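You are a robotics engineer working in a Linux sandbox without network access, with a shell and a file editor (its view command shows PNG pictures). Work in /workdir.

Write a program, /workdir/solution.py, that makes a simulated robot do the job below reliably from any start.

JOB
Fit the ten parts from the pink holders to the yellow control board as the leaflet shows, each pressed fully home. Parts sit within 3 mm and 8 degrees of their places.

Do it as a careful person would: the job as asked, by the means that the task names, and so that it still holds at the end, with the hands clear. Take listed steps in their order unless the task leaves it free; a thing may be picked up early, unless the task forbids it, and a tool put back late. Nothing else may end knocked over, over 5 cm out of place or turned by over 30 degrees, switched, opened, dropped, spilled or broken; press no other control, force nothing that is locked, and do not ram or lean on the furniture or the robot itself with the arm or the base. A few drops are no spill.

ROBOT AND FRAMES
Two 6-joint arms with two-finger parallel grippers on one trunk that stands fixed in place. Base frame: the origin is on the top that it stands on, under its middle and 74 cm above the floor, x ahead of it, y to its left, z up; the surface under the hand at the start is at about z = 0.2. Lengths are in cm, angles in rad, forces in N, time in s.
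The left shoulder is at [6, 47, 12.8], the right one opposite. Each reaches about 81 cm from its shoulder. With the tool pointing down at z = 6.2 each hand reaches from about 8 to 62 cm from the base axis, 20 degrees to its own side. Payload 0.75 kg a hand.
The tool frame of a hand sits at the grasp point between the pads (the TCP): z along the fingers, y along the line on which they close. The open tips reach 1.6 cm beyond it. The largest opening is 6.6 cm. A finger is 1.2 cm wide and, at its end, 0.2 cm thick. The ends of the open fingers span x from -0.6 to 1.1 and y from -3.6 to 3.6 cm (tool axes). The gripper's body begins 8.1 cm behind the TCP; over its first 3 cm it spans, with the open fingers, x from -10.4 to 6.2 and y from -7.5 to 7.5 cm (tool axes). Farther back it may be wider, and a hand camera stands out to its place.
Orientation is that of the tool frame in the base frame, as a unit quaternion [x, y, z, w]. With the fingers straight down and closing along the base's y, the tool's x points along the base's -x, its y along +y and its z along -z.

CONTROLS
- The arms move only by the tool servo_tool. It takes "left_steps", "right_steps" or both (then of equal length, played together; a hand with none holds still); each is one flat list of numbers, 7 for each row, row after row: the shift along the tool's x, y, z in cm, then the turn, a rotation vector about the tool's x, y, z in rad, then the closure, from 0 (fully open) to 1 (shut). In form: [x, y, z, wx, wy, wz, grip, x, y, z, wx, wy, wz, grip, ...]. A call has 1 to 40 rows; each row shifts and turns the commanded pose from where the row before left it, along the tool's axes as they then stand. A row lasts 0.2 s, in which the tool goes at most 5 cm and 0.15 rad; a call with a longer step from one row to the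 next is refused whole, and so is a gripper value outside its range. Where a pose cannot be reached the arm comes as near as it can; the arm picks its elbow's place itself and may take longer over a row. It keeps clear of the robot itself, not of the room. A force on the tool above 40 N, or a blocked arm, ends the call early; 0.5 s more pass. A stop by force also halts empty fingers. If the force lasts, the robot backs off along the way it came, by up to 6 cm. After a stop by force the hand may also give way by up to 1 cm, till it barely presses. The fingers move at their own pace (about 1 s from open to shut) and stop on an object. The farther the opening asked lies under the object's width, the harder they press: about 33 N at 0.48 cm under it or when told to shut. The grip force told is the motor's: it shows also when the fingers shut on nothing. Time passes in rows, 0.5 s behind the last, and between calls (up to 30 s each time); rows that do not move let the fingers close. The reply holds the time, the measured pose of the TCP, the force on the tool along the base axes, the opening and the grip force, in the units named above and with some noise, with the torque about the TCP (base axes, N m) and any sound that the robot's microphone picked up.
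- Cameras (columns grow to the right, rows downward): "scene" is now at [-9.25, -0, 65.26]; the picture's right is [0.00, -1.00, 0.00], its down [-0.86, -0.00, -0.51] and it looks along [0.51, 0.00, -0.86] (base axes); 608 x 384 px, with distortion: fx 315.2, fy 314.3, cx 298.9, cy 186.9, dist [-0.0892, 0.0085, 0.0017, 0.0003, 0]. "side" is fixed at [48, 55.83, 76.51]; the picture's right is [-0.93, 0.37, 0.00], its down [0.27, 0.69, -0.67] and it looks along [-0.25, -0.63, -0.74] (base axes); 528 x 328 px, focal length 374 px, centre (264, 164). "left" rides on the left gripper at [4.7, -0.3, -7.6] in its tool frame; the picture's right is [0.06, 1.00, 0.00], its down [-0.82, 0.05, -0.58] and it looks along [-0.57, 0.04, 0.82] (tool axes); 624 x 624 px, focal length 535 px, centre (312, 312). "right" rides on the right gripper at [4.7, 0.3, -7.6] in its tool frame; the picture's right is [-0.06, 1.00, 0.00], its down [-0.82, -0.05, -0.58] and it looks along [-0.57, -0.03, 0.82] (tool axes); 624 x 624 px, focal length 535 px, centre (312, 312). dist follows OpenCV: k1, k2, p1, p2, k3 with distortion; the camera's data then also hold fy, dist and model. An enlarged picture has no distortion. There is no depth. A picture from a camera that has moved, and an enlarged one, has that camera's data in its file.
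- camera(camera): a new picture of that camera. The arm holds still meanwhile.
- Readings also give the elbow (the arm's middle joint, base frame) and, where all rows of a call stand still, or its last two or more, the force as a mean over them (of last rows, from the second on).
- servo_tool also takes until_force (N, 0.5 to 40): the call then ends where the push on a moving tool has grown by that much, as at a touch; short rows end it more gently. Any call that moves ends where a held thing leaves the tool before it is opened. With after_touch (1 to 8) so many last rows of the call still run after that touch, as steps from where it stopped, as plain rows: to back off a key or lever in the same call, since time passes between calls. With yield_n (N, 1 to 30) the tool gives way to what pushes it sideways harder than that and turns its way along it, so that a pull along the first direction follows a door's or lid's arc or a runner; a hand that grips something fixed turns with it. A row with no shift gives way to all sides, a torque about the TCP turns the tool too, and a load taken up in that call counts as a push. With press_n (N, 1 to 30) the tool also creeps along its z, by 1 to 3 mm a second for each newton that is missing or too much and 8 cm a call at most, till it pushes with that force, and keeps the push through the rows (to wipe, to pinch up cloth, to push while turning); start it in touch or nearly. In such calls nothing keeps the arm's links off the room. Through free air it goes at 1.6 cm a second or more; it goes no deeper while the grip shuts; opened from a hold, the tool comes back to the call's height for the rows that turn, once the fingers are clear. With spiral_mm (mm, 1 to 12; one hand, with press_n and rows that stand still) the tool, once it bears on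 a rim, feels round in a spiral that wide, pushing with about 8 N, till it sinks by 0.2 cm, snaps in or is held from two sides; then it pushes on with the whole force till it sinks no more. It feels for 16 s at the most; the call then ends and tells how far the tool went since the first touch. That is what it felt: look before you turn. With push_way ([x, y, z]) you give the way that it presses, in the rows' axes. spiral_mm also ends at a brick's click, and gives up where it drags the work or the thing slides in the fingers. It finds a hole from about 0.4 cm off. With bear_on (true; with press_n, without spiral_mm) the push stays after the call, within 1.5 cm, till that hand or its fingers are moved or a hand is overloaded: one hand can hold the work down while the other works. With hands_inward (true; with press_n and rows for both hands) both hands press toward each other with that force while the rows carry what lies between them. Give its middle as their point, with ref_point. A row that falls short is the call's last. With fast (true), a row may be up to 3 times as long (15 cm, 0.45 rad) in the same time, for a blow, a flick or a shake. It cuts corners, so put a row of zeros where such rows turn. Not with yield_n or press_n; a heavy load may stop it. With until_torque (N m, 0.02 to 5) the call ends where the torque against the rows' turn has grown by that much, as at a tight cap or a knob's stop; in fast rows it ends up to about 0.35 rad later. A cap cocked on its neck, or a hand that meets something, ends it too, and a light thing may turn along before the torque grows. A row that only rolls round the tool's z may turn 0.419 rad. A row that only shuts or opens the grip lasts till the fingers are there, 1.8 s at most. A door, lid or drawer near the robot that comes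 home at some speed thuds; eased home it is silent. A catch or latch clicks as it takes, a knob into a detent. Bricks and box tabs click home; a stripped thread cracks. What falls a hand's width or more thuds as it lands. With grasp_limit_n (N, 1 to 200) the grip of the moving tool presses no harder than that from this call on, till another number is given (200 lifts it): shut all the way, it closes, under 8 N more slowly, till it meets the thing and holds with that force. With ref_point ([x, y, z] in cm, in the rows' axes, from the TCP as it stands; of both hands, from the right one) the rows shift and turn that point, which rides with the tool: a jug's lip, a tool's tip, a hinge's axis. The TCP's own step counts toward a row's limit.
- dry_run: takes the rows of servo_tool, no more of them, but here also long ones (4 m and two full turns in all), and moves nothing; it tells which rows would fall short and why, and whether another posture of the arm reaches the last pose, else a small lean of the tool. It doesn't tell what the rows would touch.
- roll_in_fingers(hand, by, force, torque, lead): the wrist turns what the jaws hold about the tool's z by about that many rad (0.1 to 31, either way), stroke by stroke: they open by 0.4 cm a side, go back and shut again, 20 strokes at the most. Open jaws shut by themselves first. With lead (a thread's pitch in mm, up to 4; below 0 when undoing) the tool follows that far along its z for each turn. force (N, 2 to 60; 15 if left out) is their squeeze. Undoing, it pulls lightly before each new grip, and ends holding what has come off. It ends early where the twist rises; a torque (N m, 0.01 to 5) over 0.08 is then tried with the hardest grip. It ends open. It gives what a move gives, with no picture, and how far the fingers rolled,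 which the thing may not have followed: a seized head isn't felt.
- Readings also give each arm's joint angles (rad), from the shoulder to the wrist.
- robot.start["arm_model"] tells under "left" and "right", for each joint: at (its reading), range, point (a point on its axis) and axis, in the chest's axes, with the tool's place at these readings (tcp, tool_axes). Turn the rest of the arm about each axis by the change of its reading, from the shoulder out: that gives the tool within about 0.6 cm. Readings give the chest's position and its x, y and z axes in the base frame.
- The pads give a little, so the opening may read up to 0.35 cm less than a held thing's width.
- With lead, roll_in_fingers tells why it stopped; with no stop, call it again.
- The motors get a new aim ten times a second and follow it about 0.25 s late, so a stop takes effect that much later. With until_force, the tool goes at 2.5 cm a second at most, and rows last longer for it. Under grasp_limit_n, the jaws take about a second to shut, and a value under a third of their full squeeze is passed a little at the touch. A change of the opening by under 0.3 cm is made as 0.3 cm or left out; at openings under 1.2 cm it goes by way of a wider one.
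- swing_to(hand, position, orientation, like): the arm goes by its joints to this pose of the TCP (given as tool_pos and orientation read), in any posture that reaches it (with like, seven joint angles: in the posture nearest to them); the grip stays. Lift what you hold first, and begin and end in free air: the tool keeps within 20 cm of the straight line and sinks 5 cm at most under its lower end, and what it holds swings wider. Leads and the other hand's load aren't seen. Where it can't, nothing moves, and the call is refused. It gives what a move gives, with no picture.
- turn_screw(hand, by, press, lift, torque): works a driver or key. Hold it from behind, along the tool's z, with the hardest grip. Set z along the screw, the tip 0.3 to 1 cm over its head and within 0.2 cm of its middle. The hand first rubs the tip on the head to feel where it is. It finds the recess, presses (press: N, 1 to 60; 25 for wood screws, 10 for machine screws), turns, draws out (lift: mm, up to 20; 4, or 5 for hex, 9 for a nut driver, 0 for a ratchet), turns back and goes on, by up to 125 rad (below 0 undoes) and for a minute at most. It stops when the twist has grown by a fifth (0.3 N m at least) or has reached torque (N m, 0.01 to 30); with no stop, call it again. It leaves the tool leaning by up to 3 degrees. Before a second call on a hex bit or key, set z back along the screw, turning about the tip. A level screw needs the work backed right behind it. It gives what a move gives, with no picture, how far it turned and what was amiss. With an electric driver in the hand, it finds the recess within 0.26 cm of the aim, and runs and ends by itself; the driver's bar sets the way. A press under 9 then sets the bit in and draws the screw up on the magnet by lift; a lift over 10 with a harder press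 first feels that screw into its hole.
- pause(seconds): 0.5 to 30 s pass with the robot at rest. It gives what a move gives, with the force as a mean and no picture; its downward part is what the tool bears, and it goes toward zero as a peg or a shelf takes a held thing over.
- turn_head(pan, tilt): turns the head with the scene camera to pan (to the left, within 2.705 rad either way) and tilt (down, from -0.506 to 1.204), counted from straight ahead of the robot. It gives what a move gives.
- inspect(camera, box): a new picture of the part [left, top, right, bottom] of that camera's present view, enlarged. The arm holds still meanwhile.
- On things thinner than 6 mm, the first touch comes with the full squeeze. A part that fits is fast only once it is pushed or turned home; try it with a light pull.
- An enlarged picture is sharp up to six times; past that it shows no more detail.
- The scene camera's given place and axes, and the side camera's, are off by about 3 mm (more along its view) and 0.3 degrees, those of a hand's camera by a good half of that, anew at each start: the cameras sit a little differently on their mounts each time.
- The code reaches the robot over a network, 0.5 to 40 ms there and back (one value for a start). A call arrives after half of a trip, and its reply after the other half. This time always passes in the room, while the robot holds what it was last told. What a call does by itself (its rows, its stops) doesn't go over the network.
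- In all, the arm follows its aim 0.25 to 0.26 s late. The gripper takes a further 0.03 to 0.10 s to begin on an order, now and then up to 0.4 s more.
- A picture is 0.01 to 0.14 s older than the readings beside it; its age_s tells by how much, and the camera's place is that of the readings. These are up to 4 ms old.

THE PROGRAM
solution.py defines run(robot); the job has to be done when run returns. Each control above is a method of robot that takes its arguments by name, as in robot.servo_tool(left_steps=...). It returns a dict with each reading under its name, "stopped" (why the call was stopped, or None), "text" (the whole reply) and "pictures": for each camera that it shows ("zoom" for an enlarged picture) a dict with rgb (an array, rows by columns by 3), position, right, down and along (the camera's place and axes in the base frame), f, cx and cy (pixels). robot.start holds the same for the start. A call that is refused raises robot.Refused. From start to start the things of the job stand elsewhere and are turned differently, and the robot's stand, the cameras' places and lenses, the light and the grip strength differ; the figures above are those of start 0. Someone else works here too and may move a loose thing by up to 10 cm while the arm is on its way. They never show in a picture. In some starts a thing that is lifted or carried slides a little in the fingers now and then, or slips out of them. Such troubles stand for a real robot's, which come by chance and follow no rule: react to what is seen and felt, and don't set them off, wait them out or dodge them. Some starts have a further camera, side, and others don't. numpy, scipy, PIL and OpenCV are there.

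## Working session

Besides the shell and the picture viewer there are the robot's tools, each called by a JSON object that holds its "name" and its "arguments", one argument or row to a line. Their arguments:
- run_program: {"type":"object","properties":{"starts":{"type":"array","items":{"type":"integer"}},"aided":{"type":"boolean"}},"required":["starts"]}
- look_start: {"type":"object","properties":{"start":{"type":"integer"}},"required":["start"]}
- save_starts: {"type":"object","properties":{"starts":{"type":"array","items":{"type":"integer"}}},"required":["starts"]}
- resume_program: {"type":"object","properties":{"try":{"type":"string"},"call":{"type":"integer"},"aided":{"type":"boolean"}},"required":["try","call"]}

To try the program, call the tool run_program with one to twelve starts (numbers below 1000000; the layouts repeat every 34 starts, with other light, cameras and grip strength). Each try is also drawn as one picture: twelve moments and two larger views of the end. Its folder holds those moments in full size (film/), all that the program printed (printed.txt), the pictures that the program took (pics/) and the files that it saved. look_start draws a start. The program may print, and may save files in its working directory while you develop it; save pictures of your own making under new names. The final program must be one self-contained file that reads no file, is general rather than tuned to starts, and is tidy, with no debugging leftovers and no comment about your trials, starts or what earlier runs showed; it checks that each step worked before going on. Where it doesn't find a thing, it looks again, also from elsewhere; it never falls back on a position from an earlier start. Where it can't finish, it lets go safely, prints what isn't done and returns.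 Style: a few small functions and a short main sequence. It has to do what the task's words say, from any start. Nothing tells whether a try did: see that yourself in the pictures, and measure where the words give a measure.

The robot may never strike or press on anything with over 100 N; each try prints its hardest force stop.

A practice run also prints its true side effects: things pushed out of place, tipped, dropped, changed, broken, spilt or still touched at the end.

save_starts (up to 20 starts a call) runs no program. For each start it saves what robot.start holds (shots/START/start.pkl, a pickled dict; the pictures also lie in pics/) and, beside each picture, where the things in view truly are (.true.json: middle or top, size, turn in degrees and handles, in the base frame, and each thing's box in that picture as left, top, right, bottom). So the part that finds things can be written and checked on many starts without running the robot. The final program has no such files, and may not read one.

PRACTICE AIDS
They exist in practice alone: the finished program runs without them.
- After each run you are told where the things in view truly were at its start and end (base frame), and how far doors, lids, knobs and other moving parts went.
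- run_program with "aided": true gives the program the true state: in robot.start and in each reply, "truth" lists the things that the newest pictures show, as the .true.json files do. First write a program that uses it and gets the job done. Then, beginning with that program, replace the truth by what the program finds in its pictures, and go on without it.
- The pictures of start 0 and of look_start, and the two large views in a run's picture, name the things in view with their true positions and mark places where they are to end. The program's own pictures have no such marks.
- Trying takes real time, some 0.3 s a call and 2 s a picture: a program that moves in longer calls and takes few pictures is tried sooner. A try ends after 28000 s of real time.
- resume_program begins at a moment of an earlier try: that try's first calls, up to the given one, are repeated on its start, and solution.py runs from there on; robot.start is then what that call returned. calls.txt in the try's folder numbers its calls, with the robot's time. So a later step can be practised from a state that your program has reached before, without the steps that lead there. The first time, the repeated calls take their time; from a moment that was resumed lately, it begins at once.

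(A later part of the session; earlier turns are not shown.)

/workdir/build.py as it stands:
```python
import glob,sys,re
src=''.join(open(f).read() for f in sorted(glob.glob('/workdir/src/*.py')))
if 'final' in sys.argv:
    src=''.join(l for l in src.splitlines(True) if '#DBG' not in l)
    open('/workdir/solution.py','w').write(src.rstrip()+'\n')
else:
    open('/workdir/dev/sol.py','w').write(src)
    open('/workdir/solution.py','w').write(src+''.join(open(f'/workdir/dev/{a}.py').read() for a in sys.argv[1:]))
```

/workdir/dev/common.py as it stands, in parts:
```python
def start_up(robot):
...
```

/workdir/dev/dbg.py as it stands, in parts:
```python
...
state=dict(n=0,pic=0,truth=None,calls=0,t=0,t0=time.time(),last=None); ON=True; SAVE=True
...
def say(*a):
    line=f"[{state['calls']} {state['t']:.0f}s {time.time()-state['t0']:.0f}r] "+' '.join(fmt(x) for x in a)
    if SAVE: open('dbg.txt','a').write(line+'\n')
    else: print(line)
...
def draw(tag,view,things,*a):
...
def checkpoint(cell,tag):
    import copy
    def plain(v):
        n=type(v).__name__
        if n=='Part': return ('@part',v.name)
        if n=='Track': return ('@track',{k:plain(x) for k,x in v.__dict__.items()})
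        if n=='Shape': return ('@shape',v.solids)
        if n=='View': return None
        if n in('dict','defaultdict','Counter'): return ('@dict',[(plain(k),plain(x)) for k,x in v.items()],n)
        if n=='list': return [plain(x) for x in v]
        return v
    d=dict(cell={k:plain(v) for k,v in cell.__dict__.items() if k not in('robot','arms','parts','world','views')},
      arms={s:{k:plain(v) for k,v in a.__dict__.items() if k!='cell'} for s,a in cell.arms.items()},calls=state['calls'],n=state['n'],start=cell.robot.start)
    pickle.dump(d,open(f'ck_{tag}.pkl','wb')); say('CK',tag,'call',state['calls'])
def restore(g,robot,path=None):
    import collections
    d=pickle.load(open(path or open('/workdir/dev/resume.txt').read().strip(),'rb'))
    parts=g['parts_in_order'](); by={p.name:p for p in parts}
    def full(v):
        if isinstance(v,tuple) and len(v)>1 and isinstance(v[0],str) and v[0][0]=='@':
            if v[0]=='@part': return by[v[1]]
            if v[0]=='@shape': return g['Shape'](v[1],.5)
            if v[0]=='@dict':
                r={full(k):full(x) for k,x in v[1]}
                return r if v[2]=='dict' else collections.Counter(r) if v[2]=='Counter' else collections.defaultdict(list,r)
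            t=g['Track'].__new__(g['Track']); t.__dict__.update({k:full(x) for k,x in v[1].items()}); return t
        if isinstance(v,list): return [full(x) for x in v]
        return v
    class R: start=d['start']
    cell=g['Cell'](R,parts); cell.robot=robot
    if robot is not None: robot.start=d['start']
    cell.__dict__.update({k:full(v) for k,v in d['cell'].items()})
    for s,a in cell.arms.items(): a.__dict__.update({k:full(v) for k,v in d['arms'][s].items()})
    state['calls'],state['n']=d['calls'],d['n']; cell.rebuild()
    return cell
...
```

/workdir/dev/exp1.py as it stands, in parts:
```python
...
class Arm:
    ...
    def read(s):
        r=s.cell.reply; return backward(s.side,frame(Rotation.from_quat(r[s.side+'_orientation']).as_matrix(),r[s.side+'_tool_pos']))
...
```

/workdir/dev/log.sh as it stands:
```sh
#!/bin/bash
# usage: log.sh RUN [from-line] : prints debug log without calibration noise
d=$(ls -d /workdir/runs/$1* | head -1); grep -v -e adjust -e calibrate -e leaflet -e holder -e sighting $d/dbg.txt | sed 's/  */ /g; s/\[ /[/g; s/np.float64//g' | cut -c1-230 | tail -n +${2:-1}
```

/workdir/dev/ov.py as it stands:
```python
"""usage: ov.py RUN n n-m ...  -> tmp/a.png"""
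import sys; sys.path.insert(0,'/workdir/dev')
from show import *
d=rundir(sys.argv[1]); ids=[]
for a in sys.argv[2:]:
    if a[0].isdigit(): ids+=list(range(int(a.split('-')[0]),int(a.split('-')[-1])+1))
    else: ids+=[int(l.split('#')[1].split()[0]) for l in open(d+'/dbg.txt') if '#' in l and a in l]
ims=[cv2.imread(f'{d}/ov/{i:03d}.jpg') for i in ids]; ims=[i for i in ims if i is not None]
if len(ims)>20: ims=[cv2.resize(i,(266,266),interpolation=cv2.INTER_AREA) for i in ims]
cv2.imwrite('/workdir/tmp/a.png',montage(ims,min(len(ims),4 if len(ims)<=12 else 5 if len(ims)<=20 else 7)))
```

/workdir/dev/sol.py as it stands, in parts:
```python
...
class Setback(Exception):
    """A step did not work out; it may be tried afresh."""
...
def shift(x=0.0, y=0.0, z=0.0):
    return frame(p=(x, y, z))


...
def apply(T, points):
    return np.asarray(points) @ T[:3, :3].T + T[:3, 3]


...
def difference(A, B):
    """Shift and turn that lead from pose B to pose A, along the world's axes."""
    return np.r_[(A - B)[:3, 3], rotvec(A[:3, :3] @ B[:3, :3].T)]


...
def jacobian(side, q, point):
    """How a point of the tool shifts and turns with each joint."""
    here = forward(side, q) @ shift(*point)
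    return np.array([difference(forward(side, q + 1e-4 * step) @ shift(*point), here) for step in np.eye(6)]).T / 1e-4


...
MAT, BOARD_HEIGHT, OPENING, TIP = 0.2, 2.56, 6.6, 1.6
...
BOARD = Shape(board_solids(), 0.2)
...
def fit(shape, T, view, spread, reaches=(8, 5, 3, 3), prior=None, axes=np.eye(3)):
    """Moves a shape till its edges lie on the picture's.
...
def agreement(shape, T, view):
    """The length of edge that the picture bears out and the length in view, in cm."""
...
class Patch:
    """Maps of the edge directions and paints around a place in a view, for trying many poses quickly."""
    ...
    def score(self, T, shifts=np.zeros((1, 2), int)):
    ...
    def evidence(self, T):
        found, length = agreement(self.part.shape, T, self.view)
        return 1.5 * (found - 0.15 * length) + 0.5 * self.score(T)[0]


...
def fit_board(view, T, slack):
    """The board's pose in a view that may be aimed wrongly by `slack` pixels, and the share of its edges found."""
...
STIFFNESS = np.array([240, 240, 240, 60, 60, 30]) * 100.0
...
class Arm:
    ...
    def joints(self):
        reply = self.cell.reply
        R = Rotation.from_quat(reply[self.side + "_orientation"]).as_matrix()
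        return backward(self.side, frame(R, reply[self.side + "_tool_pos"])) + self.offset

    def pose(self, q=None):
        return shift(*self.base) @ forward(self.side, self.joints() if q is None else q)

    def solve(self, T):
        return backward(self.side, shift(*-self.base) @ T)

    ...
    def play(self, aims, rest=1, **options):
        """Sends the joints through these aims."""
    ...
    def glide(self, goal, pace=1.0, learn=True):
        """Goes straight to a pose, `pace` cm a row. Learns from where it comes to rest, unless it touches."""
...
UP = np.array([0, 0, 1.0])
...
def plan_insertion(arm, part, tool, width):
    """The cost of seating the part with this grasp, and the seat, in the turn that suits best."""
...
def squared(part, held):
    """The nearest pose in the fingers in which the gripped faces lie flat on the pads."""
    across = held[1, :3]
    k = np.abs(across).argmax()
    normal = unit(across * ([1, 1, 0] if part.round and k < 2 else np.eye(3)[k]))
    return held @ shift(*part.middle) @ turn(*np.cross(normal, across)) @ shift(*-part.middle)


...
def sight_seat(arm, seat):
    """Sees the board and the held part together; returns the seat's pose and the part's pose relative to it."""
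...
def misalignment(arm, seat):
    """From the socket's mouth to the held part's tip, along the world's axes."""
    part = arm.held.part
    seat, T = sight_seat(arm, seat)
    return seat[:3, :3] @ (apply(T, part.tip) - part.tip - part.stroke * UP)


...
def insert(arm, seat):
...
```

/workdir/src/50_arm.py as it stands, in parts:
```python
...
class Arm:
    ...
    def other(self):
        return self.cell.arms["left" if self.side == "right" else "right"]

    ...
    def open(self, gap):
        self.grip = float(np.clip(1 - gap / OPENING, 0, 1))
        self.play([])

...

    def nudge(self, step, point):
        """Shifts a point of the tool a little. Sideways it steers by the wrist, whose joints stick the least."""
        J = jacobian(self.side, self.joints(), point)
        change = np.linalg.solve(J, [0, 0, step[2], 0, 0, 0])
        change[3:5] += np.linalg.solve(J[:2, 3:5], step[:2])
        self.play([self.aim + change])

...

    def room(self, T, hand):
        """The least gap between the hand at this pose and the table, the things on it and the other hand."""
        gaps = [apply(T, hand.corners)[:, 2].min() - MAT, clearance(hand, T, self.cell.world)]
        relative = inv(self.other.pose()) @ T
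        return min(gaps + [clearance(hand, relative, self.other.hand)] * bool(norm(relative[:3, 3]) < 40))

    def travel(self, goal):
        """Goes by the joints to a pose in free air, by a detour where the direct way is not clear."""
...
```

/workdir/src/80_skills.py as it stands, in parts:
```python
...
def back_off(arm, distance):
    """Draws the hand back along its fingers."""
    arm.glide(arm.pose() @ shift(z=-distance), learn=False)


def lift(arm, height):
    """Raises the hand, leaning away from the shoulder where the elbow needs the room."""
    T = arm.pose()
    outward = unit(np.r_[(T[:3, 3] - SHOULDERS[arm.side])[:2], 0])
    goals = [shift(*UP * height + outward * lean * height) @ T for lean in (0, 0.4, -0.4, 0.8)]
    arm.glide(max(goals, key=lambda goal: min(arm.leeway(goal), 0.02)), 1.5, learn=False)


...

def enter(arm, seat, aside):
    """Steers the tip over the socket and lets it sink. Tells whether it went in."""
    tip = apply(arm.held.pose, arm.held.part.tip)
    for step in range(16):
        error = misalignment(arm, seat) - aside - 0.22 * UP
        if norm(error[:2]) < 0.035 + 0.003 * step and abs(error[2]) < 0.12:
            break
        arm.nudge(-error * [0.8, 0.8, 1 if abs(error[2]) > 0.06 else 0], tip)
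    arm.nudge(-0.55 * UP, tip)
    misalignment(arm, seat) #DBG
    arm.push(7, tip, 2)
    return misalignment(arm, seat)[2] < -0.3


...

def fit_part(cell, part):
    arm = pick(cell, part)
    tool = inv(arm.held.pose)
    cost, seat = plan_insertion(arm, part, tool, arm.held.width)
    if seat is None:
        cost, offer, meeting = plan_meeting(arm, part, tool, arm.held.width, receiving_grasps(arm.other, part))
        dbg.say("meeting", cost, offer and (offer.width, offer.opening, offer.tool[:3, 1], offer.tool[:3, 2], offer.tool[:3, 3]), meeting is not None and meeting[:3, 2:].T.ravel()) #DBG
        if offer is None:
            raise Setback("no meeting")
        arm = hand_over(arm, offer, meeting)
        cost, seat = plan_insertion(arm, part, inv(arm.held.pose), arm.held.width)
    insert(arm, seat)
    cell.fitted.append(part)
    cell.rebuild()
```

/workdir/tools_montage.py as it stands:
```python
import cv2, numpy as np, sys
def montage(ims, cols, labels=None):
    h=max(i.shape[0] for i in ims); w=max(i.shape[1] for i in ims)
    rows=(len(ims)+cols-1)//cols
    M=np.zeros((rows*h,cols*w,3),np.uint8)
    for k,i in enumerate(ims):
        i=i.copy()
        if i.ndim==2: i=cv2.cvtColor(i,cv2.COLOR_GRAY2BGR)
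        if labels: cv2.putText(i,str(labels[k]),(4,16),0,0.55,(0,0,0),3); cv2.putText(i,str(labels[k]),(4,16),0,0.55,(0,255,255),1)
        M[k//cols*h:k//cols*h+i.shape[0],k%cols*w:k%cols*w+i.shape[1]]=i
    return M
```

{"name": "resume_program", "arguments": {
  "try": "016_start0",
  "call": 85,
  "aided": true
}}

```text
start 0: the program ran to its end; ended at 296 s after 120 calls; force stops 0; side effects: cb fuse0 is still touched; picture: runs/021_start0/film.png
truly, at the start (base frame, cm): blue plug-in relay middle [16.7, 26.5, 1.5], turned 164.0 degrees; blue plug-in relay middle [41.0, 16.5, 1.5], turned 138.0 degrees; green controller card middle [30.3, -24.9, 3.2], turned -97.0 degrees; green blade fuse middle [39.9, 1.3, 0.6], turned -152.0 degrees; red blade fuse middle [38.0, -11.1, 0.6], turned 173.0 degrees; orange blade fuse middle [47.6, 20.1, 0.6], turned 26.0 degrees; green terminal plug middle [17.3, 19.0, 0.9], turned 148.0 degrees; grey terminal plug middle [36.4, 7.5, 0.9], turned -50.0 degrees; red display module middle [40.5, -28.4, 1.3], turned 128.0 degrees; black knob middle [32.9, -19.9, 2.8], turned 33.0 degrees; pink parts holder middle [24.9, -24.2, 1.4], turned -97.0 degrees; pink parts holder middle [28.5, 19.5, 1.1], turned -90.0 degrees; control board leaflet middle [54.9, -8.7, 13.4], turned -87.0 degrees; brass thumb nut middle [23.4, 32.2, 0.9], turned 90.0 degrees; ferrite bar middle [30.5, 41.0, 0.7], turned -94.0 degrees; copper secondary coil middle [21.6, 41.0, 1.2], turned -86.0 degrees
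truly, at the end (base frame, cm): blue plug-in relay middle [16.7, 26.5, 1.5], turned 164.0 degrees; blue plug-in relay middle [41.0, 16.5, 1.5], turned 138.0 degrees; green controller card middle [30.3, -24.9, 3.2], turned -97.0 degrees; green blade fuse middle [26.6, 6.0, 7.0], turned 90.0 degrees; red blade fuse middle [38.0, -11.1, 0.6], turned 173.0 degrees; orange blade fuse middle [47.6, 20.1, 0.6], turned 26.0 degrees; green terminal plug middle [17.3, 19.0, 0.9], turned 148.0 degrees; grey terminal plug middle [36.4, 7.5, 0.9], turned -50.0 degrees; red display module middle [40.5, -28.4, 1.3], turned 128.0 degrees; black knob middle [32.9, -19.9, 2.8], turned 33.0 degrees; pink parts holder middle [28.5, 19.5, 1.1], turned -90.0 degrees; pink parts holder middle [24.9, -24.2, 1.4], turned -97.0 degrees; brass thumb nut middle [23.4, 32.2, 0.9], turned 90.0 degrees; control board leaflet middle [54.9, -8.7, 13.4], turned -87.0 degrees; copper secondary coil middle [21.6, 41.0, 1.2], turned -86.0 degrees; ferrite bar middle [30.5, 41.0, 0.7], turned -94.0 degrees
0 0.4 aside [-0. -0.] before [-0.14 -0.08  0.43] after [-0.14 -0.32 -0.03] moved [ 0.01 -0.25 -0.47] F [1.2, -1.9, 6.7] held [0.33 0.09 2.38]
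1 0.4 aside [-0.02  0.15] before [-0.22  0.14  0.4 ] after [-0.02  0.03 -0.15] moved [ 0.21 -0.08 -0.55] F [2.2, -4.8, 1.5] held [0.34 0.07 2.35]
2 0.4 aside [0.15 0.04] before [ 0.1  -0.05  0.37] after [ 0.    0.05 -0.08] moved [-0.11  0.08 -0.47] F [-2.7, 5.2, 0.5] held [0.35 0.05 2.34]
3 0.4 aside [0.22 0.02] before [0.16 0.08 0.17] after [0.03 0.18 0.02] moved [-0.17  0.09 -0.12] F [-0.4, 0.8, 0.6] held [0.39 0.06 2.34]
4 0.4 aside [ 0.09 -0.2 ] before [ 0.05 -0.15  0.34] after [ 0.07 -0.47 -0.02] moved [ 0.03 -0.38 -0.38] F [-1.0, 2.2, 6.8] held [0.43 0.06 2.33]
5 0.4 aside [ 0.26 -0.16] before [ 0.14 -0.17  0.48] after [ 0.21 -0.3  -0.02] moved [ 0.05 -0.15 -0.5 ] F [0.7, -2.5, 7.9] held [0.46 0.05 2.33]
6 0.6 aside [-0.12 -0.09] before [-0.16  0.04  0.4 ] after [-0.14 -0.19 -0.03] moved [ 0.02 -0.23 -0.42] F [-1.0, -0.2, 8.6] held [0.5  0.08 2.27]
7 0.6 aside [-0.03 -0.22] before [-0.1  -0.13  0.31] after [ 0.01 -0.12 -0.36] moved [ 0.09  0.02 -0.64] F [0.0, -1.6, 3.7] held [0.56 0.07 2.25]
8 0.6 aside [-0.21 -0.06] before [-0.33  0.06  0.3 ] after [-0.36 -0.16 -0.06] moved [-0.05 -0.24 -0.35] F [-0.5, 0.6, 8.6] held [0.57 0.08 2.22]
9 0.6 aside [ 0.28 -0.12] before [ 0.2  -0.01  0.32] after [ 0.62  0.24 -0.73] moved [ 0.36  0.24 -1.01] F [0.8, 0.3, 1.4] held [0.6  0.09 2.21]
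10 0.6 aside [ 0.12 -0.27] before [-0.11 -0.19  0.29] after [-0.01 -0.2  -0.49] moved [ 0.12  0.03 -0.78] F [-2.7, 3.4, 2.6] held [0.6  0.07 2.25]
11 0.6 aside [0. 0.] before [-0.1   0.02  0.31] after [ 0.02  0.01 -0.53] moved [ 0.11 -0.02 -0.82] F [1.3, -0.8, 3.6] held [0.6  0.08 2.24]
```

```bash
cd /workdir; ls runs/021_start0/pics | grep png | tail -5; ls runs/021_start0/pics | grep -c png; cat dev/show.py; python3 - <<'EOF'
import sys,glob,cv2; sys.path.insert(0,'/workdir/dev')
from show import *
fs=sorted(glob.glob('/workdir/runs/021_start0/pics/*left.png')); print(len(fs))
ims=[cv2.resize(cv2.imread(fs[i])[180:560,130:510],(400,400)) for i in (3,4,9,39,49,54,58,59) if i<len(fs)]
cv2.imwrite('/workdir/tmp/a.png',montage(ims,4))
EOF
```

```text
230_left.png
232_left.png
234_left.png
236_left.png
238_left.png
60
import sys,pickle,glob,os; sys.path.insert(0,'/workdir')
from tools_montage import *
def rundir(run):
    d='/workdir/runs/'+run
    return d if os.path.isdir(d) else sorted(glob.glob(d+'*'))[0]
def pics(run):
    return [e for e in pickle.load(open(rundir(run)+'/log.pkl','rb')) if e[0]=='pic']
def bgr(p): return np.ascontiguousarray(p['rgb'][...,::-1])
60
```

View /workdir/tmp/a.png

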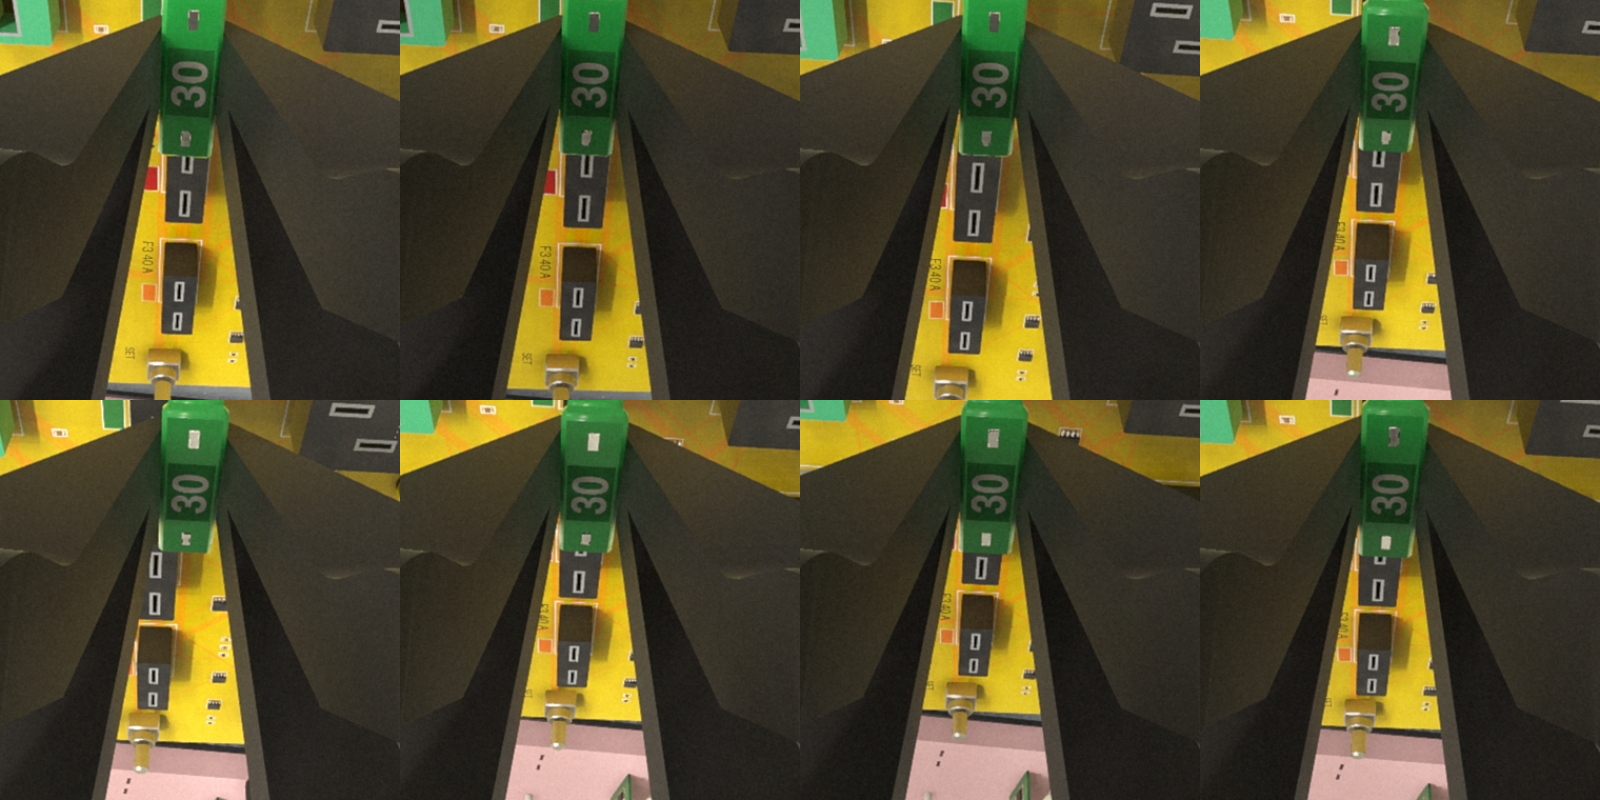

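```bash
cd /workdir
cat > dev/e_wob.py <<'EOF'
def dive(arm, tip, drop, force):
    J = jacobian(arm.side, arm.joints(), tip)
    low = arm.aim + np.linalg.solve(J, [0, 0, -drop, 0, 0, 0])
    arm.play([(arm.aim + low) / 2, low, low - force / 2 * J[2] / STIFFNESS, low - force * J[2] / STIFFNESS], rest=2)

def run(robot):
    cell = start_up(robot); rng = np.random.default_rng(0)
    arm = [a for a in cell.arms.values() if a.held][0]; track = arm.held; part = track.part
    track.pose = squared(part, track.pose)
    seat = plan_insertion(arm, part, inv(track.pose), track.width)[1]
    dbg.ON = False; trim = np.zeros(3)
    for trial in range(14):
        for height in (1.0, 0.25):
            arm.glide(shift(*trim) @ sight_seat(arm, seat)[0] @ shift(z=part.stroke + height) @ inv(track.pose), 0.4, learn=False)
        e0 = misalignment(arm, seat); tip = apply(track.pose, part.tip); p0 = arm.pose()
        trim -= (e0 - 0.25 * UP) / min(trial + 1.3, 3)
        dive(arm, tip, e0[2] + 0.15, 6)
        e1 = misalignment(arm, seat); f = cell.reply[arm.side + '_contact_force']
        print(trial, 'trim', trim.round(2), 'before', e0.round(2), 'after', e1.round(2), 'moved', (apply(arm.pose(), tip) - apply(p0, tip)).round(2), 'F', f, 'held', track.pose[:3, 3].round(2))
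        arm.glide(shift(z=1.7-e1[2]) @ arm.pose(), 0.5, learn=False)
EOF
python3 build.py common e_wob
```

```text
(no output)
```

{"name": "resume_program", "arguments": {
  "try": "016_start0",
  "call": 85
}}

```text
start 0: the program ran to its end; ended at 225 s after 112 calls; force stops 0; side effects: cb fuse0 is still touched; picture: runs/022_start0/film.png
truly, at the start (base frame, cm): blue plug-in relay middle [16.7, 26.5, 1.5], turned 164.0 degrees; blue plug-in relay middle [41.0, 16.5, 1.5], turned 138.0 degrees; green controller card middle [30.3, -24.9, 3.2], turned -97.0 degrees; green blade fuse middle [39.9, 1.3, 0.6], turned -152.0 degrees; red blade fuse middle [38.0, -11.1, 0.6], turned 173.0 degrees; orange blade fuse middle [47.6, 20.1, 0.6], turned 26.0 degrees; green terminal plug middle [17.3, 19.0, 0.9], turned 148.0 degrees; grey terminal plug middle [36.4, 7.5, 0.9], turned -50.0 degrees; red display module middle [40.5, -28.4, 1.3], turned 128.0 degrees; black knob middle [32.9, -19.9, 2.8], turned 33.0 degrees; pink parts holder middle [24.9, -24.2, 1.4], turned -97.0 degrees; pink parts holder middle [28.5, 19.5, 1.1], turned -90.0 degrees; control board leaflet middle [54.9, -8.7, 13.4], turned -87.0 degrees; brass thumb nut middle [23.4, 32.2, 0.9], turned 90.0 degrees; ferrite bar middle [30.5, 41.0, 0.7], turned -94.0 degrees; copper secondary coil middle [21.6, 41.0, 1.2], turned -86.0 degrees
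truly, at the end (base frame, cm): blue plug-in relay middle [16.7, 26.5, 1.5], turned 164.0 degrees; blue plug-in relay middle [41.0, 16.5, 1.5], turned 138.0 degrees; green controller card middle [30.3, -24.9, 3.2], turned -97.0 degrees; green blade fuse middle [26.8, 5.9, 7.4], turned 90.0 degrees; red blade fuse middle [38.0, -11.1, 0.6], turned 173.0 degrees; orange blade fuse middle [47.6, 20.1, 0.6], turned 26.0 degrees; green terminal plug middle [17.3, 19.0, 0.9], turned 148.0 degrees; grey terminal plug middle [36.4, 7.5, 0.9], turned -50.0 degrees; red display module middle [40.5, -28.4, 1.3], turned 128.0 degrees; black knob middle [32.9, -19.9, 2.8], turned 33.0 degrees; pink parts holder middle [28.5, 19.5, 1.1], turned -90.0 degrees; pink parts holder middle [24.9, -24.2, 1.4], turned -97.0 degrees; brass thumb nut middle [23.4, 32.2, 0.9], turned 90.0 degrees; control board leaflet middle [54.9, -8.7, 13.4], turned -87.0 degrees; copper secondary coil middle [21.6, 41.0, 1.2], turned -86.0 degrees; ferrite bar middle [30.5, 41.0, 0.7], turned -94.0 degrees
0 trim [ 0.13  0.21 -0.21] before [-0.17 -0.27  0.53] after [-0.2  -0.27  0.01] moved [-0.02 -0.02 -0.5 ] F [0.2, 0.3, 13.1] held [0.31 0.1  2.37]
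1 trim [ 0.2   0.25 -0.26] before [-0.15 -0.1   0.36] after [-0.12 -0.1  -0.01] moved [ 0.04 -0.02 -0.39] F [1.3, -1.8, 15.1] held [0.3  0.06 2.38]
2 trim [ 0.23  0.28 -0.28] before [-0.11 -0.08  0.31] after [-0.11 -0.06 -0.  ] moved [-0.03  0.01 -0.3 ] F [0.9, -2.0, 13.8] held [0.31 0.04 2.36]
3 trim [ 0.24  0.31 -0.29] before [-0.01 -0.09  0.29] after [-0.05  0.08 -0.36] moved [-0.04  0.16 -0.64] F [-1.5, 1.6, 7.8] held [0.31 0.07 2.37]
4 trim [ 0.27  0.32 -0.27] before [-0.12 -0.03  0.19] after [-0.07  0.1  -0.34] moved [ 0.04  0.11 -0.56] F [0.3, 1.3, 7.2] held [0.32 0.06 2.36]
5 trim [ 0.29  0.3  -0.27] before [-0.06  0.06  0.26] after [-0.06  0.1  -0.34] moved [-0.01  0.04 -0.59] F [-1.6, 2.1, 8.1] held [0.33 0.06 2.34]
6 trim [ 0.29  0.32 -0.28] before [ 0.02 -0.08  0.27] after [-0.02  0.08 -0.34] moved [-0.    0.17 -0.62] F [1.0, -1.6, 7.9] held [0.32 0.06 2.36]
7 trim [ 0.28  0.28 -0.25] before [0.01 0.12 0.17] after [-0.    0.09 -0.3 ] moved [-0.02 -0.03 -0.45] F [-1.7, 0.2, 6.5] held [0.33 0.06 2.35]
8 trim [ 0.31  0.24 -0.26] before [-0.09  0.13  0.28] after [-0.03  0.09 -0.38] moved [ 0.05 -0.07 -0.68] F [0.3, 0.6, 6.0] held [0.33 0.07 2.35]
9 trim [ 0.36  0.23 -0.26] before [-0.12  0.03  0.24] after [-0.04  0.11 -0.29] moved [ 0.04  0.08 -0.53] F [1.3, -1.8, 6.1] held [0.33 0.06 2.33]
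10 trim [ 0.33  0.22 -0.3 ] before [0.08 0.04 0.37] after [-0.02  0.07 -0.37] moved [-0.09  0.03 -0.69] F [-1.1, 3.5, 7.3] held [0.33 0.06 2.33]
11 trim [ 0.35  0.21 -0.3 ] before [-0.05  0.02  0.25] after [-0.02  0.1  -0.33] moved [ 0.01  0.08 -0.6 ] F [-1.7, 1.7, 6.1] held [0.33 0.06 2.34]
12 trim [ 0.34  0.21 -0.3 ] before [0.01 0.   0.24] after [-0.01  0.05 -0.48] moved [-0.02  0.03 -0.71] F [2.6, -1.1, 9.6] held [0.33 0.06 2.34]
13 trim [ 0.39  0.24 -0.28] before [-0.13 -0.09  0.19] after [-0.11 -0.06  0.02] moved [ 0.   0.  -0.2] F [-0.1, -2.0, 13.2] held [0.35 0.06 2.32]
```

```bash
cd /workdir
python3 - <<'EOF'
import re
s=open('src/50_arm.py').read()
a=s.index('    def nudge('); b=s.index('    def room(')
s=s[:a]+'''    def dive(self, drop, force, point):
        """Lowers a point of the tool by `drop`, and then loads the joints' springs with a force straight down."""
        J = jacobian(self.side, self.joints(), point)
        low, load = self.aim - drop * inv(J)[:, 2], -force * J[2] / STIFFNESS
        self.play([(self.aim + low) / 2, low, low + load / 2, low + load], rest=2)

    def push(self, force, point, rows=3):
        """Sets the joints' springs so that a point of the tool presses straight down with this force."""
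        q = self.joints()
        goal = q - self.offset + self.bias - force * jacobian(self.side, q, point)[2] / STIFFNESS
        return self.play(np.linspace(self.aim, goal, rows + 1)[1:])

    def press(self, forces, point):
        """Bears down harder and harder till something snaps home, and eases off again. Tells whether it snapped."""
        for force in forces:
            going = self.push(force, point)
            snapped = "snap" in self.cell.reply["text"]
            dbg.say("push", force, self.cell.reply[self.side + "_contact_force"], apply(self.pose(), point), snapped) #DBG
            if snapped or not going:
                break
        if going:
            self.push(force, point, 1)
            dbg.say("push", force, self.cell.reply[self.side + "_contact_force"], apply(self.pose(), point)) #DBG
        self.push(0, point)
        return snapped

'''+s[b:]
open('src/50_arm.py','w').write(s)
s=open('src/80_skills.py').read()
a=s.index('def enter('); b=s.index('def fit_part(')
s=s[:a]+'''def enter(arm, seat):
    """Lowers the held part onto its socket till the tip goes in, aiming anew after each miss."""
    track, part, trim = arm.held, arm.held.part, np.zeros(3)
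    for aside in ((0, 0), (0, 0), (0.1, 0), (-0.1, 0), (0, 0.08), (0, -0.08), (0.2, 0), (-0.2, 0), (0, 0)):
        aside = arm.pose()[:3, :2] @ aside * [1, 1, 0]
        for attempt in range(6):
            for height in (1.0, 0.25):
                above = shift(*trim + aside) @ sight_seat(arm, seat)[0] @ shift(z=part.stroke + height)
                arm.glide(above @ inv(track.pose), 0.4, learn=False)
            error = misalignment(arm, seat) - aside - 0.25 * UP
            trim -= error * (0.8 if norm(error) > 0.2 else 0.4)
            if norm(error[:2]) < 0.06 + 0.012 * attempt:
                break
        tip = apply(track.pose, part.tip)
        arm.dive(error[2] + 0.4, 6, tip)
        depth = -misalignment(arm, seat)[2]
        dbg.say("DIVE", aside[:2], attempt, error, depth) #DBG
        if 0.08 < depth < 0.35:
            arm.push(17, tip)
            depth = -misalignment(arm, seat)[2]
            dbg.say("DIVE2", depth) #DBG
        if depth > 0.3:
            return
        arm.push(0, tip, 2)
    raise Setback(f"the {part.name} does not go in")


def proudness(arm, part, seat):
    """How far the part stands above its seat, or None if it is not seen in its socket."""
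    cell, view = arm.cell, arm.view()
    view.blockers += [(other.shape, cell.board @ other.seat) for other in cell.fitted if other is not part]
    board = fit_board(view, cell.board, 12)[0]
    view.blockers.append((BOARD, board))
    seat = board @ inv(cell.board) @ seat
    patch = Patch(part, view, apply(seat, part.middle), 1.0)
    T = max((seat @ shift(z=z) for z in np.arange(-0.1, part.stroke + 0.3, 0.05)), key=lambda T: patch.score(T)[0])
    T = fit(part.shape, T, view, (0.03, 0.03, 0.3, 0.02, 0.02, 0.02), (5, 3, 3))
    dbg.draw("SEATED " + part.name, view, [(part.shape, T), (BOARD, board)], difference(T, seat)[2], patch.evidence(T), difference(T, seat), agreement(part.shape, T, view)) #DBG
    return (T - seat)[2, 3]


def insert(arm, seat):
    track, part = arm.held, arm.held.part
    arm.travel(seat @ shift(z=part.stroke + 2.5) @ inv(track.pose))
    dbg.checkpoint(arm.cell, 'hover' + str(arm.cell.parts.index(part))) #DBG
    arm.glide(sight_seat(arm, seat)[0] @ shift(z=part.stroke + 1.6) @ inv(track.pose), 0.4)
    enter(arm, seat)
    arm.press((17, 22, 27, 32, 36), apply(track.pose, part.tip))
    misalignment(arm, seat) #DBG
    arm.open(min(OPENING, arm.gap + 1.0))
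    arm.held = None
    back_off(arm, 4)
    proudness(arm, part, seat)
    lift(arm, 4)


'''+s[b:]
open('src/80_skills.py','w').write(s)
s=open('dev/dbg.py').read()
s=s.replace("say('CK',tag,'call',state['calls'])","say('CK',tag,'call',state['calls']); open('/workdir/dev/ck_index.txt','a').write(f\"{cell.reply['time_s']}|{cell.reply['left_tool_pos']}|{cell.reply['right_tool_pos']}|{os.path.abspath(f'ck_{tag}.pkl')}\\n\")")
s=s.replace("""    d=pickle.load(open(path or open('/workdir/dev/resume.txt').read().strip(),'rb'))""","""    if not path:
        st=robot.start; rows=[l.strip().split('|') for l in open('/workdir/dev/ck_index.txt')]
        rows=[r for r in rows if os.path.exists(r[3]) and os.path.dirname(r[3]).split('_')[-1]==os.getcwd().split('_')[-1] and not os.path.dirname(r[3])==os.getcwd()]
        path=min(rows,key=lambda r:abs(float(r[0])-st['time_s'])*.1+np.abs(np.array(eval(r[1]))-st['left_tool_pos']).sum()+np.abs(np.array(eval(r[2]))-st['right_tool_pos']).sum())[3]; print('resumed',path)
    d=pickle.load(open(path,'rb'))""")
open('dev/dbg.py','w').write(s)
import glob,pickle
with open('dev/ck_index.txt','w') as f:
    for p in glob.glob('/workdir/runs/016*/ck_*.pkl'):
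        d=pickle.load(open(p,'rb')); r=dict(d['cell']['reply'][1]); f.write(f"{r['time_s']}|{r['left_tool_pos']}|{r['right_tool_pos']}|{p}\n")
EOF
head -3 dev/ck_index.txt; python3 build.py common e_ins; cat > dev/seat.sh <<'EOF'
#!/bin/bash
for r in "$@"; do for d in /workdir/runs/$r*; do echo == $d; grep -e DIVE -e push -e REPLY -e SEATED -e SETBACK $d/dbg.txt | sed 's/  */ /g; s/\[ /[/g; s/^\[\([0-9]*\) [^]]*\]/\1/; s/np.float[0-9]*//g; s/\(\.[0-9][0-9]\)[0-9]*/\1/g' | cut -c1-170; done; done
EOF
```

```text
488.9|[24.53, 35.99, 19.84]|[26.44, -10.59, 9.34]|/workdir/runs/016_start3/ck_hover9.pkl
323.1|[24.5, 36.08, 19.93]|[31.16, -8.13, 9.18]|/workdir/runs/016_start3/ck_hover5.pkl
69.6|[24.19, 36.24, 19.81]|[29.85, -36.07, 20.34]|/workdir/runs/016_start3/ck_cal.pkl
```

{"name": "resume_program", "arguments": {
  "try": "016_start3",
  "call": 329
}}

```text
start 3: the program ran to its end; ended at 512 s after 29 calls; force stops 0; side effects: none; picture: runs/023_start3/film.png
truly, at the start (base frame, cm): blue plug-in relay middle [40.1, 0.3, 1.5], turned -13.0 degrees; blue plug-in relay middle [42.4, 28.4, 1.5], turned -90.0 degrees; green controller card middle [28.5, -26.2, 3.2], turned -78.0 degrees; green blade fuse middle [40.9, -12.0, 0.6], turned -90.0 degrees; red blade fuse middle [42.3, -26.8, 0.6], turned -174.0 degrees; orange blade fuse middle [38.0, 13.8, 0.6], turned -30.0 degrees; green terminal plug middle [40.1, 5.8, 0.9], turned -28.0 degrees; grey terminal plug middle [32.4, 16.0, 0.9], turned -11.0 degrees; red display module middle [15.5, -14.3, 1.1], turned -107.0 degrees; black knob middle [39.2, -18.7, 1.0], turned -88.0 degrees; control board leaflet middle [55.8, -0.4, 13.4], turned -95.0 degrees; pink parts holder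 middle [28.5, 23.2, 1.1], turned -93.0 degrees; pink parts holder middle [23.3, -27.4, 1.4], turned -78.0 degrees; brass thumb nut middle [23.4, 32.2, 0.9], turned 90.0 degrees; ferrite bar middle [30.4, 41.0, 0.7], turned -94.0 degrees; copper secondary coil middle [21.6, 41.0, 1.2], turned -86.0 degrees
truly, at the end (base frame, cm): blue plug-in relay middle [37.9, -2.0, 1.5], turned -32.0 degrees; blue plug-in relay middle [42.4, 28.4, 1.5], turned -90.0 degrees; green controller card middle [31.4, -7.8, 5.1], turned -90.0 degrees; green blade fuse middle [14.6, -3.1, 0.4], turned -59.0 degrees; red blade fuse middle [17.5, -2.0, 0.8], turned 86.0 degrees; orange blade fuse middle [38.0, 13.8, 0.6], turned -30.0 degrees; green terminal plug middle [40.1, 5.8, 0.9], turned -28.0 degrees; grey terminal plug middle [32.4, 16.0, 0.9], turned -11.0 degrees; red display module middle [16.1, 1.5, 1.1], turned -4.0 degrees; black knob middle [26.4, -10.8, 4.7], turned -147.0 degrees; brass thumb nut middle [23.4, 32.2, 0.9], turned 90.0 degrees; copper secondary coil middle [21.6, 41.0, 1.2], turned -86.0 degrees; pink parts holder middle [23.0, -27.5, 1.4], turned -78.0 degrees; ferrite bar middle [30.4, 41.0, 0.7], turned -94.0 degrees; pink parts holder middle [28.5, 23.2, 1.1], turned -93.0 degrees; transformer foot plate middle [22.9, 55.0, 4.2], turned -90.0 degrees
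resumed /workdir/runs/016_start3/ck_hover9.pkl
```

{"name": "resume_program", "arguments": {
  "try": "016_start1",
  "call": 230
}}

```text
start 1: the program crashed; ended at 407 s after 155 calls; force stops 0; side effects: cb output is still touched; picture: runs/024_start1/film.png
truly, at the start (base frame, cm): blue plug-in relay middle [48.1, 27.1, 1.5], turned -145.0 degrees; blue plug-in relay middle [46.9, -5.1, 1.5], turned -107.0 degrees; green controller card middle [41.2, -23.2, 3.2], turned -93.0 degrees; green blade fuse middle [42.1, 5.4, 0.6], turned 17.0 degrees; red blade fuse middle [47.1, 9.7, 0.6], turned -178.0 degrees; orange blade fuse middle [21.7, 13.5, 0.5], turned -115.0 degrees; green terminal plug middle [44.4, 19.8, 0.9], turned 136.0 degrees; grey terminal plug middle [19.3, 9.0, 1.1], turned 88.0 degrees; red display module middle [23.9, -18.3, 1.1], turned 109.0 degrees; black knob middle [28.1, -33.0, 1.0], turned -24.0 degrees; pink parts holder middle [33.5, 19.5, 1.1], turned -90.0 degrees; pink parts holder middle [35.8, -22.9, 1.4], turned -93.0 degrees; brass thumb nut middle [28.4, 32.2, 0.9], turned 90.0 degrees; ferrite bar middle [35.5, 41.0, 0.7], turned -94.0 degrees; copper secondary coil middle [26.6, 41.0, 1.2], turned -86.0 degrees; control board leaflet middle [62.5, -3.2, 13.4], turned -90.0 degrees
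truly, at the end (base frame, cm): blue plug-in relay middle [42.5, 23.4, 2.0], turned 141.0 degrees; blue plug-in relay middle [46.9, -5.1, 1.5], turned -107.0 degrees; green controller card middle [36.4, -7.8, 5.1], turned -90.0 degrees; green blade fuse middle [42.1, 5.4, 0.6], turned 17.0 degrees; red blade fuse middle [47.1, 9.7, 0.6], turned -178.0 degrees; orange blade fuse middle [17.0, 16.4, 0.4], turned -115.0 degrees; green terminal plug middle [27.5, 5.6, 4.7], turned -90.0 degrees; grey terminal plug middle [19.3, 9.0, 1.1], turned 88.0 degrees; red display module middle [23.9, -18.3, 1.1], turned 109.0 degrees; black knob middle [28.1, -33.0, 1.0], turned -24.0 degrees; pink parts holder middle [33.0, 19.6, 1.1], turned -88.0 degrees; copper secondary coil middle [26.6, 41.0, 1.2], turned -86.0 degrees; brass thumb nut middle [28.4, 32.2, 0.9], turned 90.0 degrees; ferrite bar middle [35.5, 41.0, 0.7], turned -94.0 degrees; transformer foot plate middle [28.0, 55.0, 4.2], turned -90.0 degrees; steel clamp yoke middle [37.5, 55.0, 0.7], turned -88.0 degrees
resumed /workdir/runs/016_start1/ck_hover6.pkl
Traceback (most recent call last):
  File "solution.py", line 1323, in run
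    insert(arm, plan_insertion(arm, part, inv(arm.held.pose), arm.held.width)[1])
    ~~~~~~^^^^^^^^^^^^^^^^^^^^^^^^^^^^^^^^^^^^^^^^^^^^^^^^^^^^^^^^^^^^^^^^^^^^^^^
  File "solution.py", line 1274, in insert
    enter(arm, seat)
    ~~~~~^^^^^^^^^^^
  File "solution.py", line 1252, in enter
    raise Setback(f"the {part.name} does not go in")
<run_path>.Setback: the green plug does not go in
```

```bash
cd /workdir; dev/seat.sh 023 024
```

```text
== /workdir/runs/023_start3
349 DIVE [0. 0.] 2 [0.08 -0.03 0.03] 0.60
350 push 17 [2.5, 5.2, 14.3] [26.38 -10.75 3.82] False
351 REPLY right None ['heard: snap']
351 push 22 [-0.2, -1.3, 20.6] [26.39 -10.7 3.73] True
352 push 22 [-0.7, -1.4, 20.9] [26.38 -10.7 3.73]
357 #136 SEATED knob 0.09 5.61 [0. -0.01 0.09 0.01 0. -0. ] ((3.28), (13.37))
== /workdir/runs/024_start1
245 DIVE [0. 0.] 1 [0. -0.01 -0.13] -0.04
253 DIVE [0. 0.] 0 [0.02 0.05 -0.01] -0.03
281 DIVE [0. 0.1] 4 [0.04 -0. -0.11] -0.03
304 DIVE [0. -0.1] 3 [0.07 -0.04 -0.07] -0.18
312 DIVE [0.08 -0. ] 0 [-0.04 -0.04 0.03] 0.05
345 DIVE [-0.08 0. ] 5 [0.14 -0. -0.11] -0.07
358 DIVE [0. 0.2] 1 [0.05 -0.03 -0.13] -0.09
371 DIVE [-0. -0.2] 1 [0.01 0.07 0.03] 0.00
384 DIVE [0. 0.] 1 [0.05 -0.03 -0.08] 0.08
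```

```bash
cd /workdir; dev/log.sh 024 | sed -n '1,24p' | cut -c1-200; python3 dev/ov.py 024 $(grep '#' runs/024_start1/dbg.txt | sed -n '1,4p;13,16p' | sed 's/.*#\([0-9]*\).*/\1/')
```

```text
[231 305s 213r] CK hover6 call 231
[232 305s 214r] #77 track green plug 0.18 20.55 [5.54 5.57] [0. -24.38] 
[232 305s 214r] held [0.31 -0.09 2.21] [0.32 0.35 90.03] 1.30
[232 305s 214r] #78 seat green plug 0.47 [-0.02 0.03 0.01] off [0.4 -0.22 1.63] [-0.53 0.29 -0.27] [5.4, 13.3, 1.6]
[234 307s 216r] #79 track green plug 0.22 20.55 [6.84 6.95] [0. -24.27] 
[234 307s 216r] held [0.31 -0.09 2.2 ] [0.3 0.3 90.05] 1.30
[234 307s 216r] #80 seat green plug 0.49 [-0.02 0.03 -0.01] off [0.34 -0.15 1.1 ] [-0.54 0.18 -0.33] [6.2, 12.1, 1.6]
[236 308s 217r] #81 track green plug 0.22 20.55 [6.87 6.74] [0. -24.4] 
[236 308s 217r] held [0.31 -0.09 2.2 ] [0.29 0.31 90.04] 1.30
[236 308s 217r] #82 seat green plug 0.50 [-0.03 0.03 -0.01] off [0.28 -0.19 0.39] [-0.37 0.13 -0.27] [6.6, 15.0, 0.6]
[238 309s 219r] #83 track green plug 0.22 20.41 [6.95 6.74] [0. -24.61] 
[238 309s 219r] held [0.31 -0.09 2.21] [0.35 0.35 90.04] 1.30
[238 309s 219r] #84 seat green plug 0.51 [-0.01 0.03 0.01] off [0.26 -0.11 0.15] [0.09 -0.02 -0.22] [6.3, 11.2, 1.6]
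[239 309s 219r] #85 track green plug 0.23 20.55 [7.09 6.88] [0. -24.82] 
[239 309s 220r] held [0.31 -0.09 2.21] [0.23 0.23 90.04] 1.30
[239 309s 220r] #86 seat green plug 0.50 [-0.01 0.04 0.01] off [0.25 -0.11 0.15] [-0.05 -0.02 -0.2 ] [6.3, 11.2, 1.6]
[241 311s 221r] #87 track green plug 0.22 20.69 [7.32 6.97] [0. -25.18] 
[241 311s 221r] held [0.31 -0.08 2.2 ] [0.12 0.15 90.03] 1.30
[241 311s 221r] #88 seat green plug 0.48 [-0.02 0.02 -0.01] off [0.01 -0.14 0.63] [-0.5 -0.05 -0.06] [1.6, 1.7, -3.8]
[243 312s 223r] #89 track green plug 0.20 21.01 [6.4 6.07] [0. -25.51] 
[243 312s 223r] held [0.31 -0.03 2.19] [0.16 0.14 90.04] 1.30
[243 312s 223r] #90 seat green plug 0.48 [-0.03 0.04 0. ] off [0. -0.01 0.12] [0.12 -0.16 0.02] [5.7, 14.5, 1.8]
[245 314s 225r] #91 track green plug 0.21 21.01 [7.29 7.15] [0. -25.64] 
[245 314s 225r] held [0.32 -0.03 2.18] [0.27 0.27 90.02] 1.30
```

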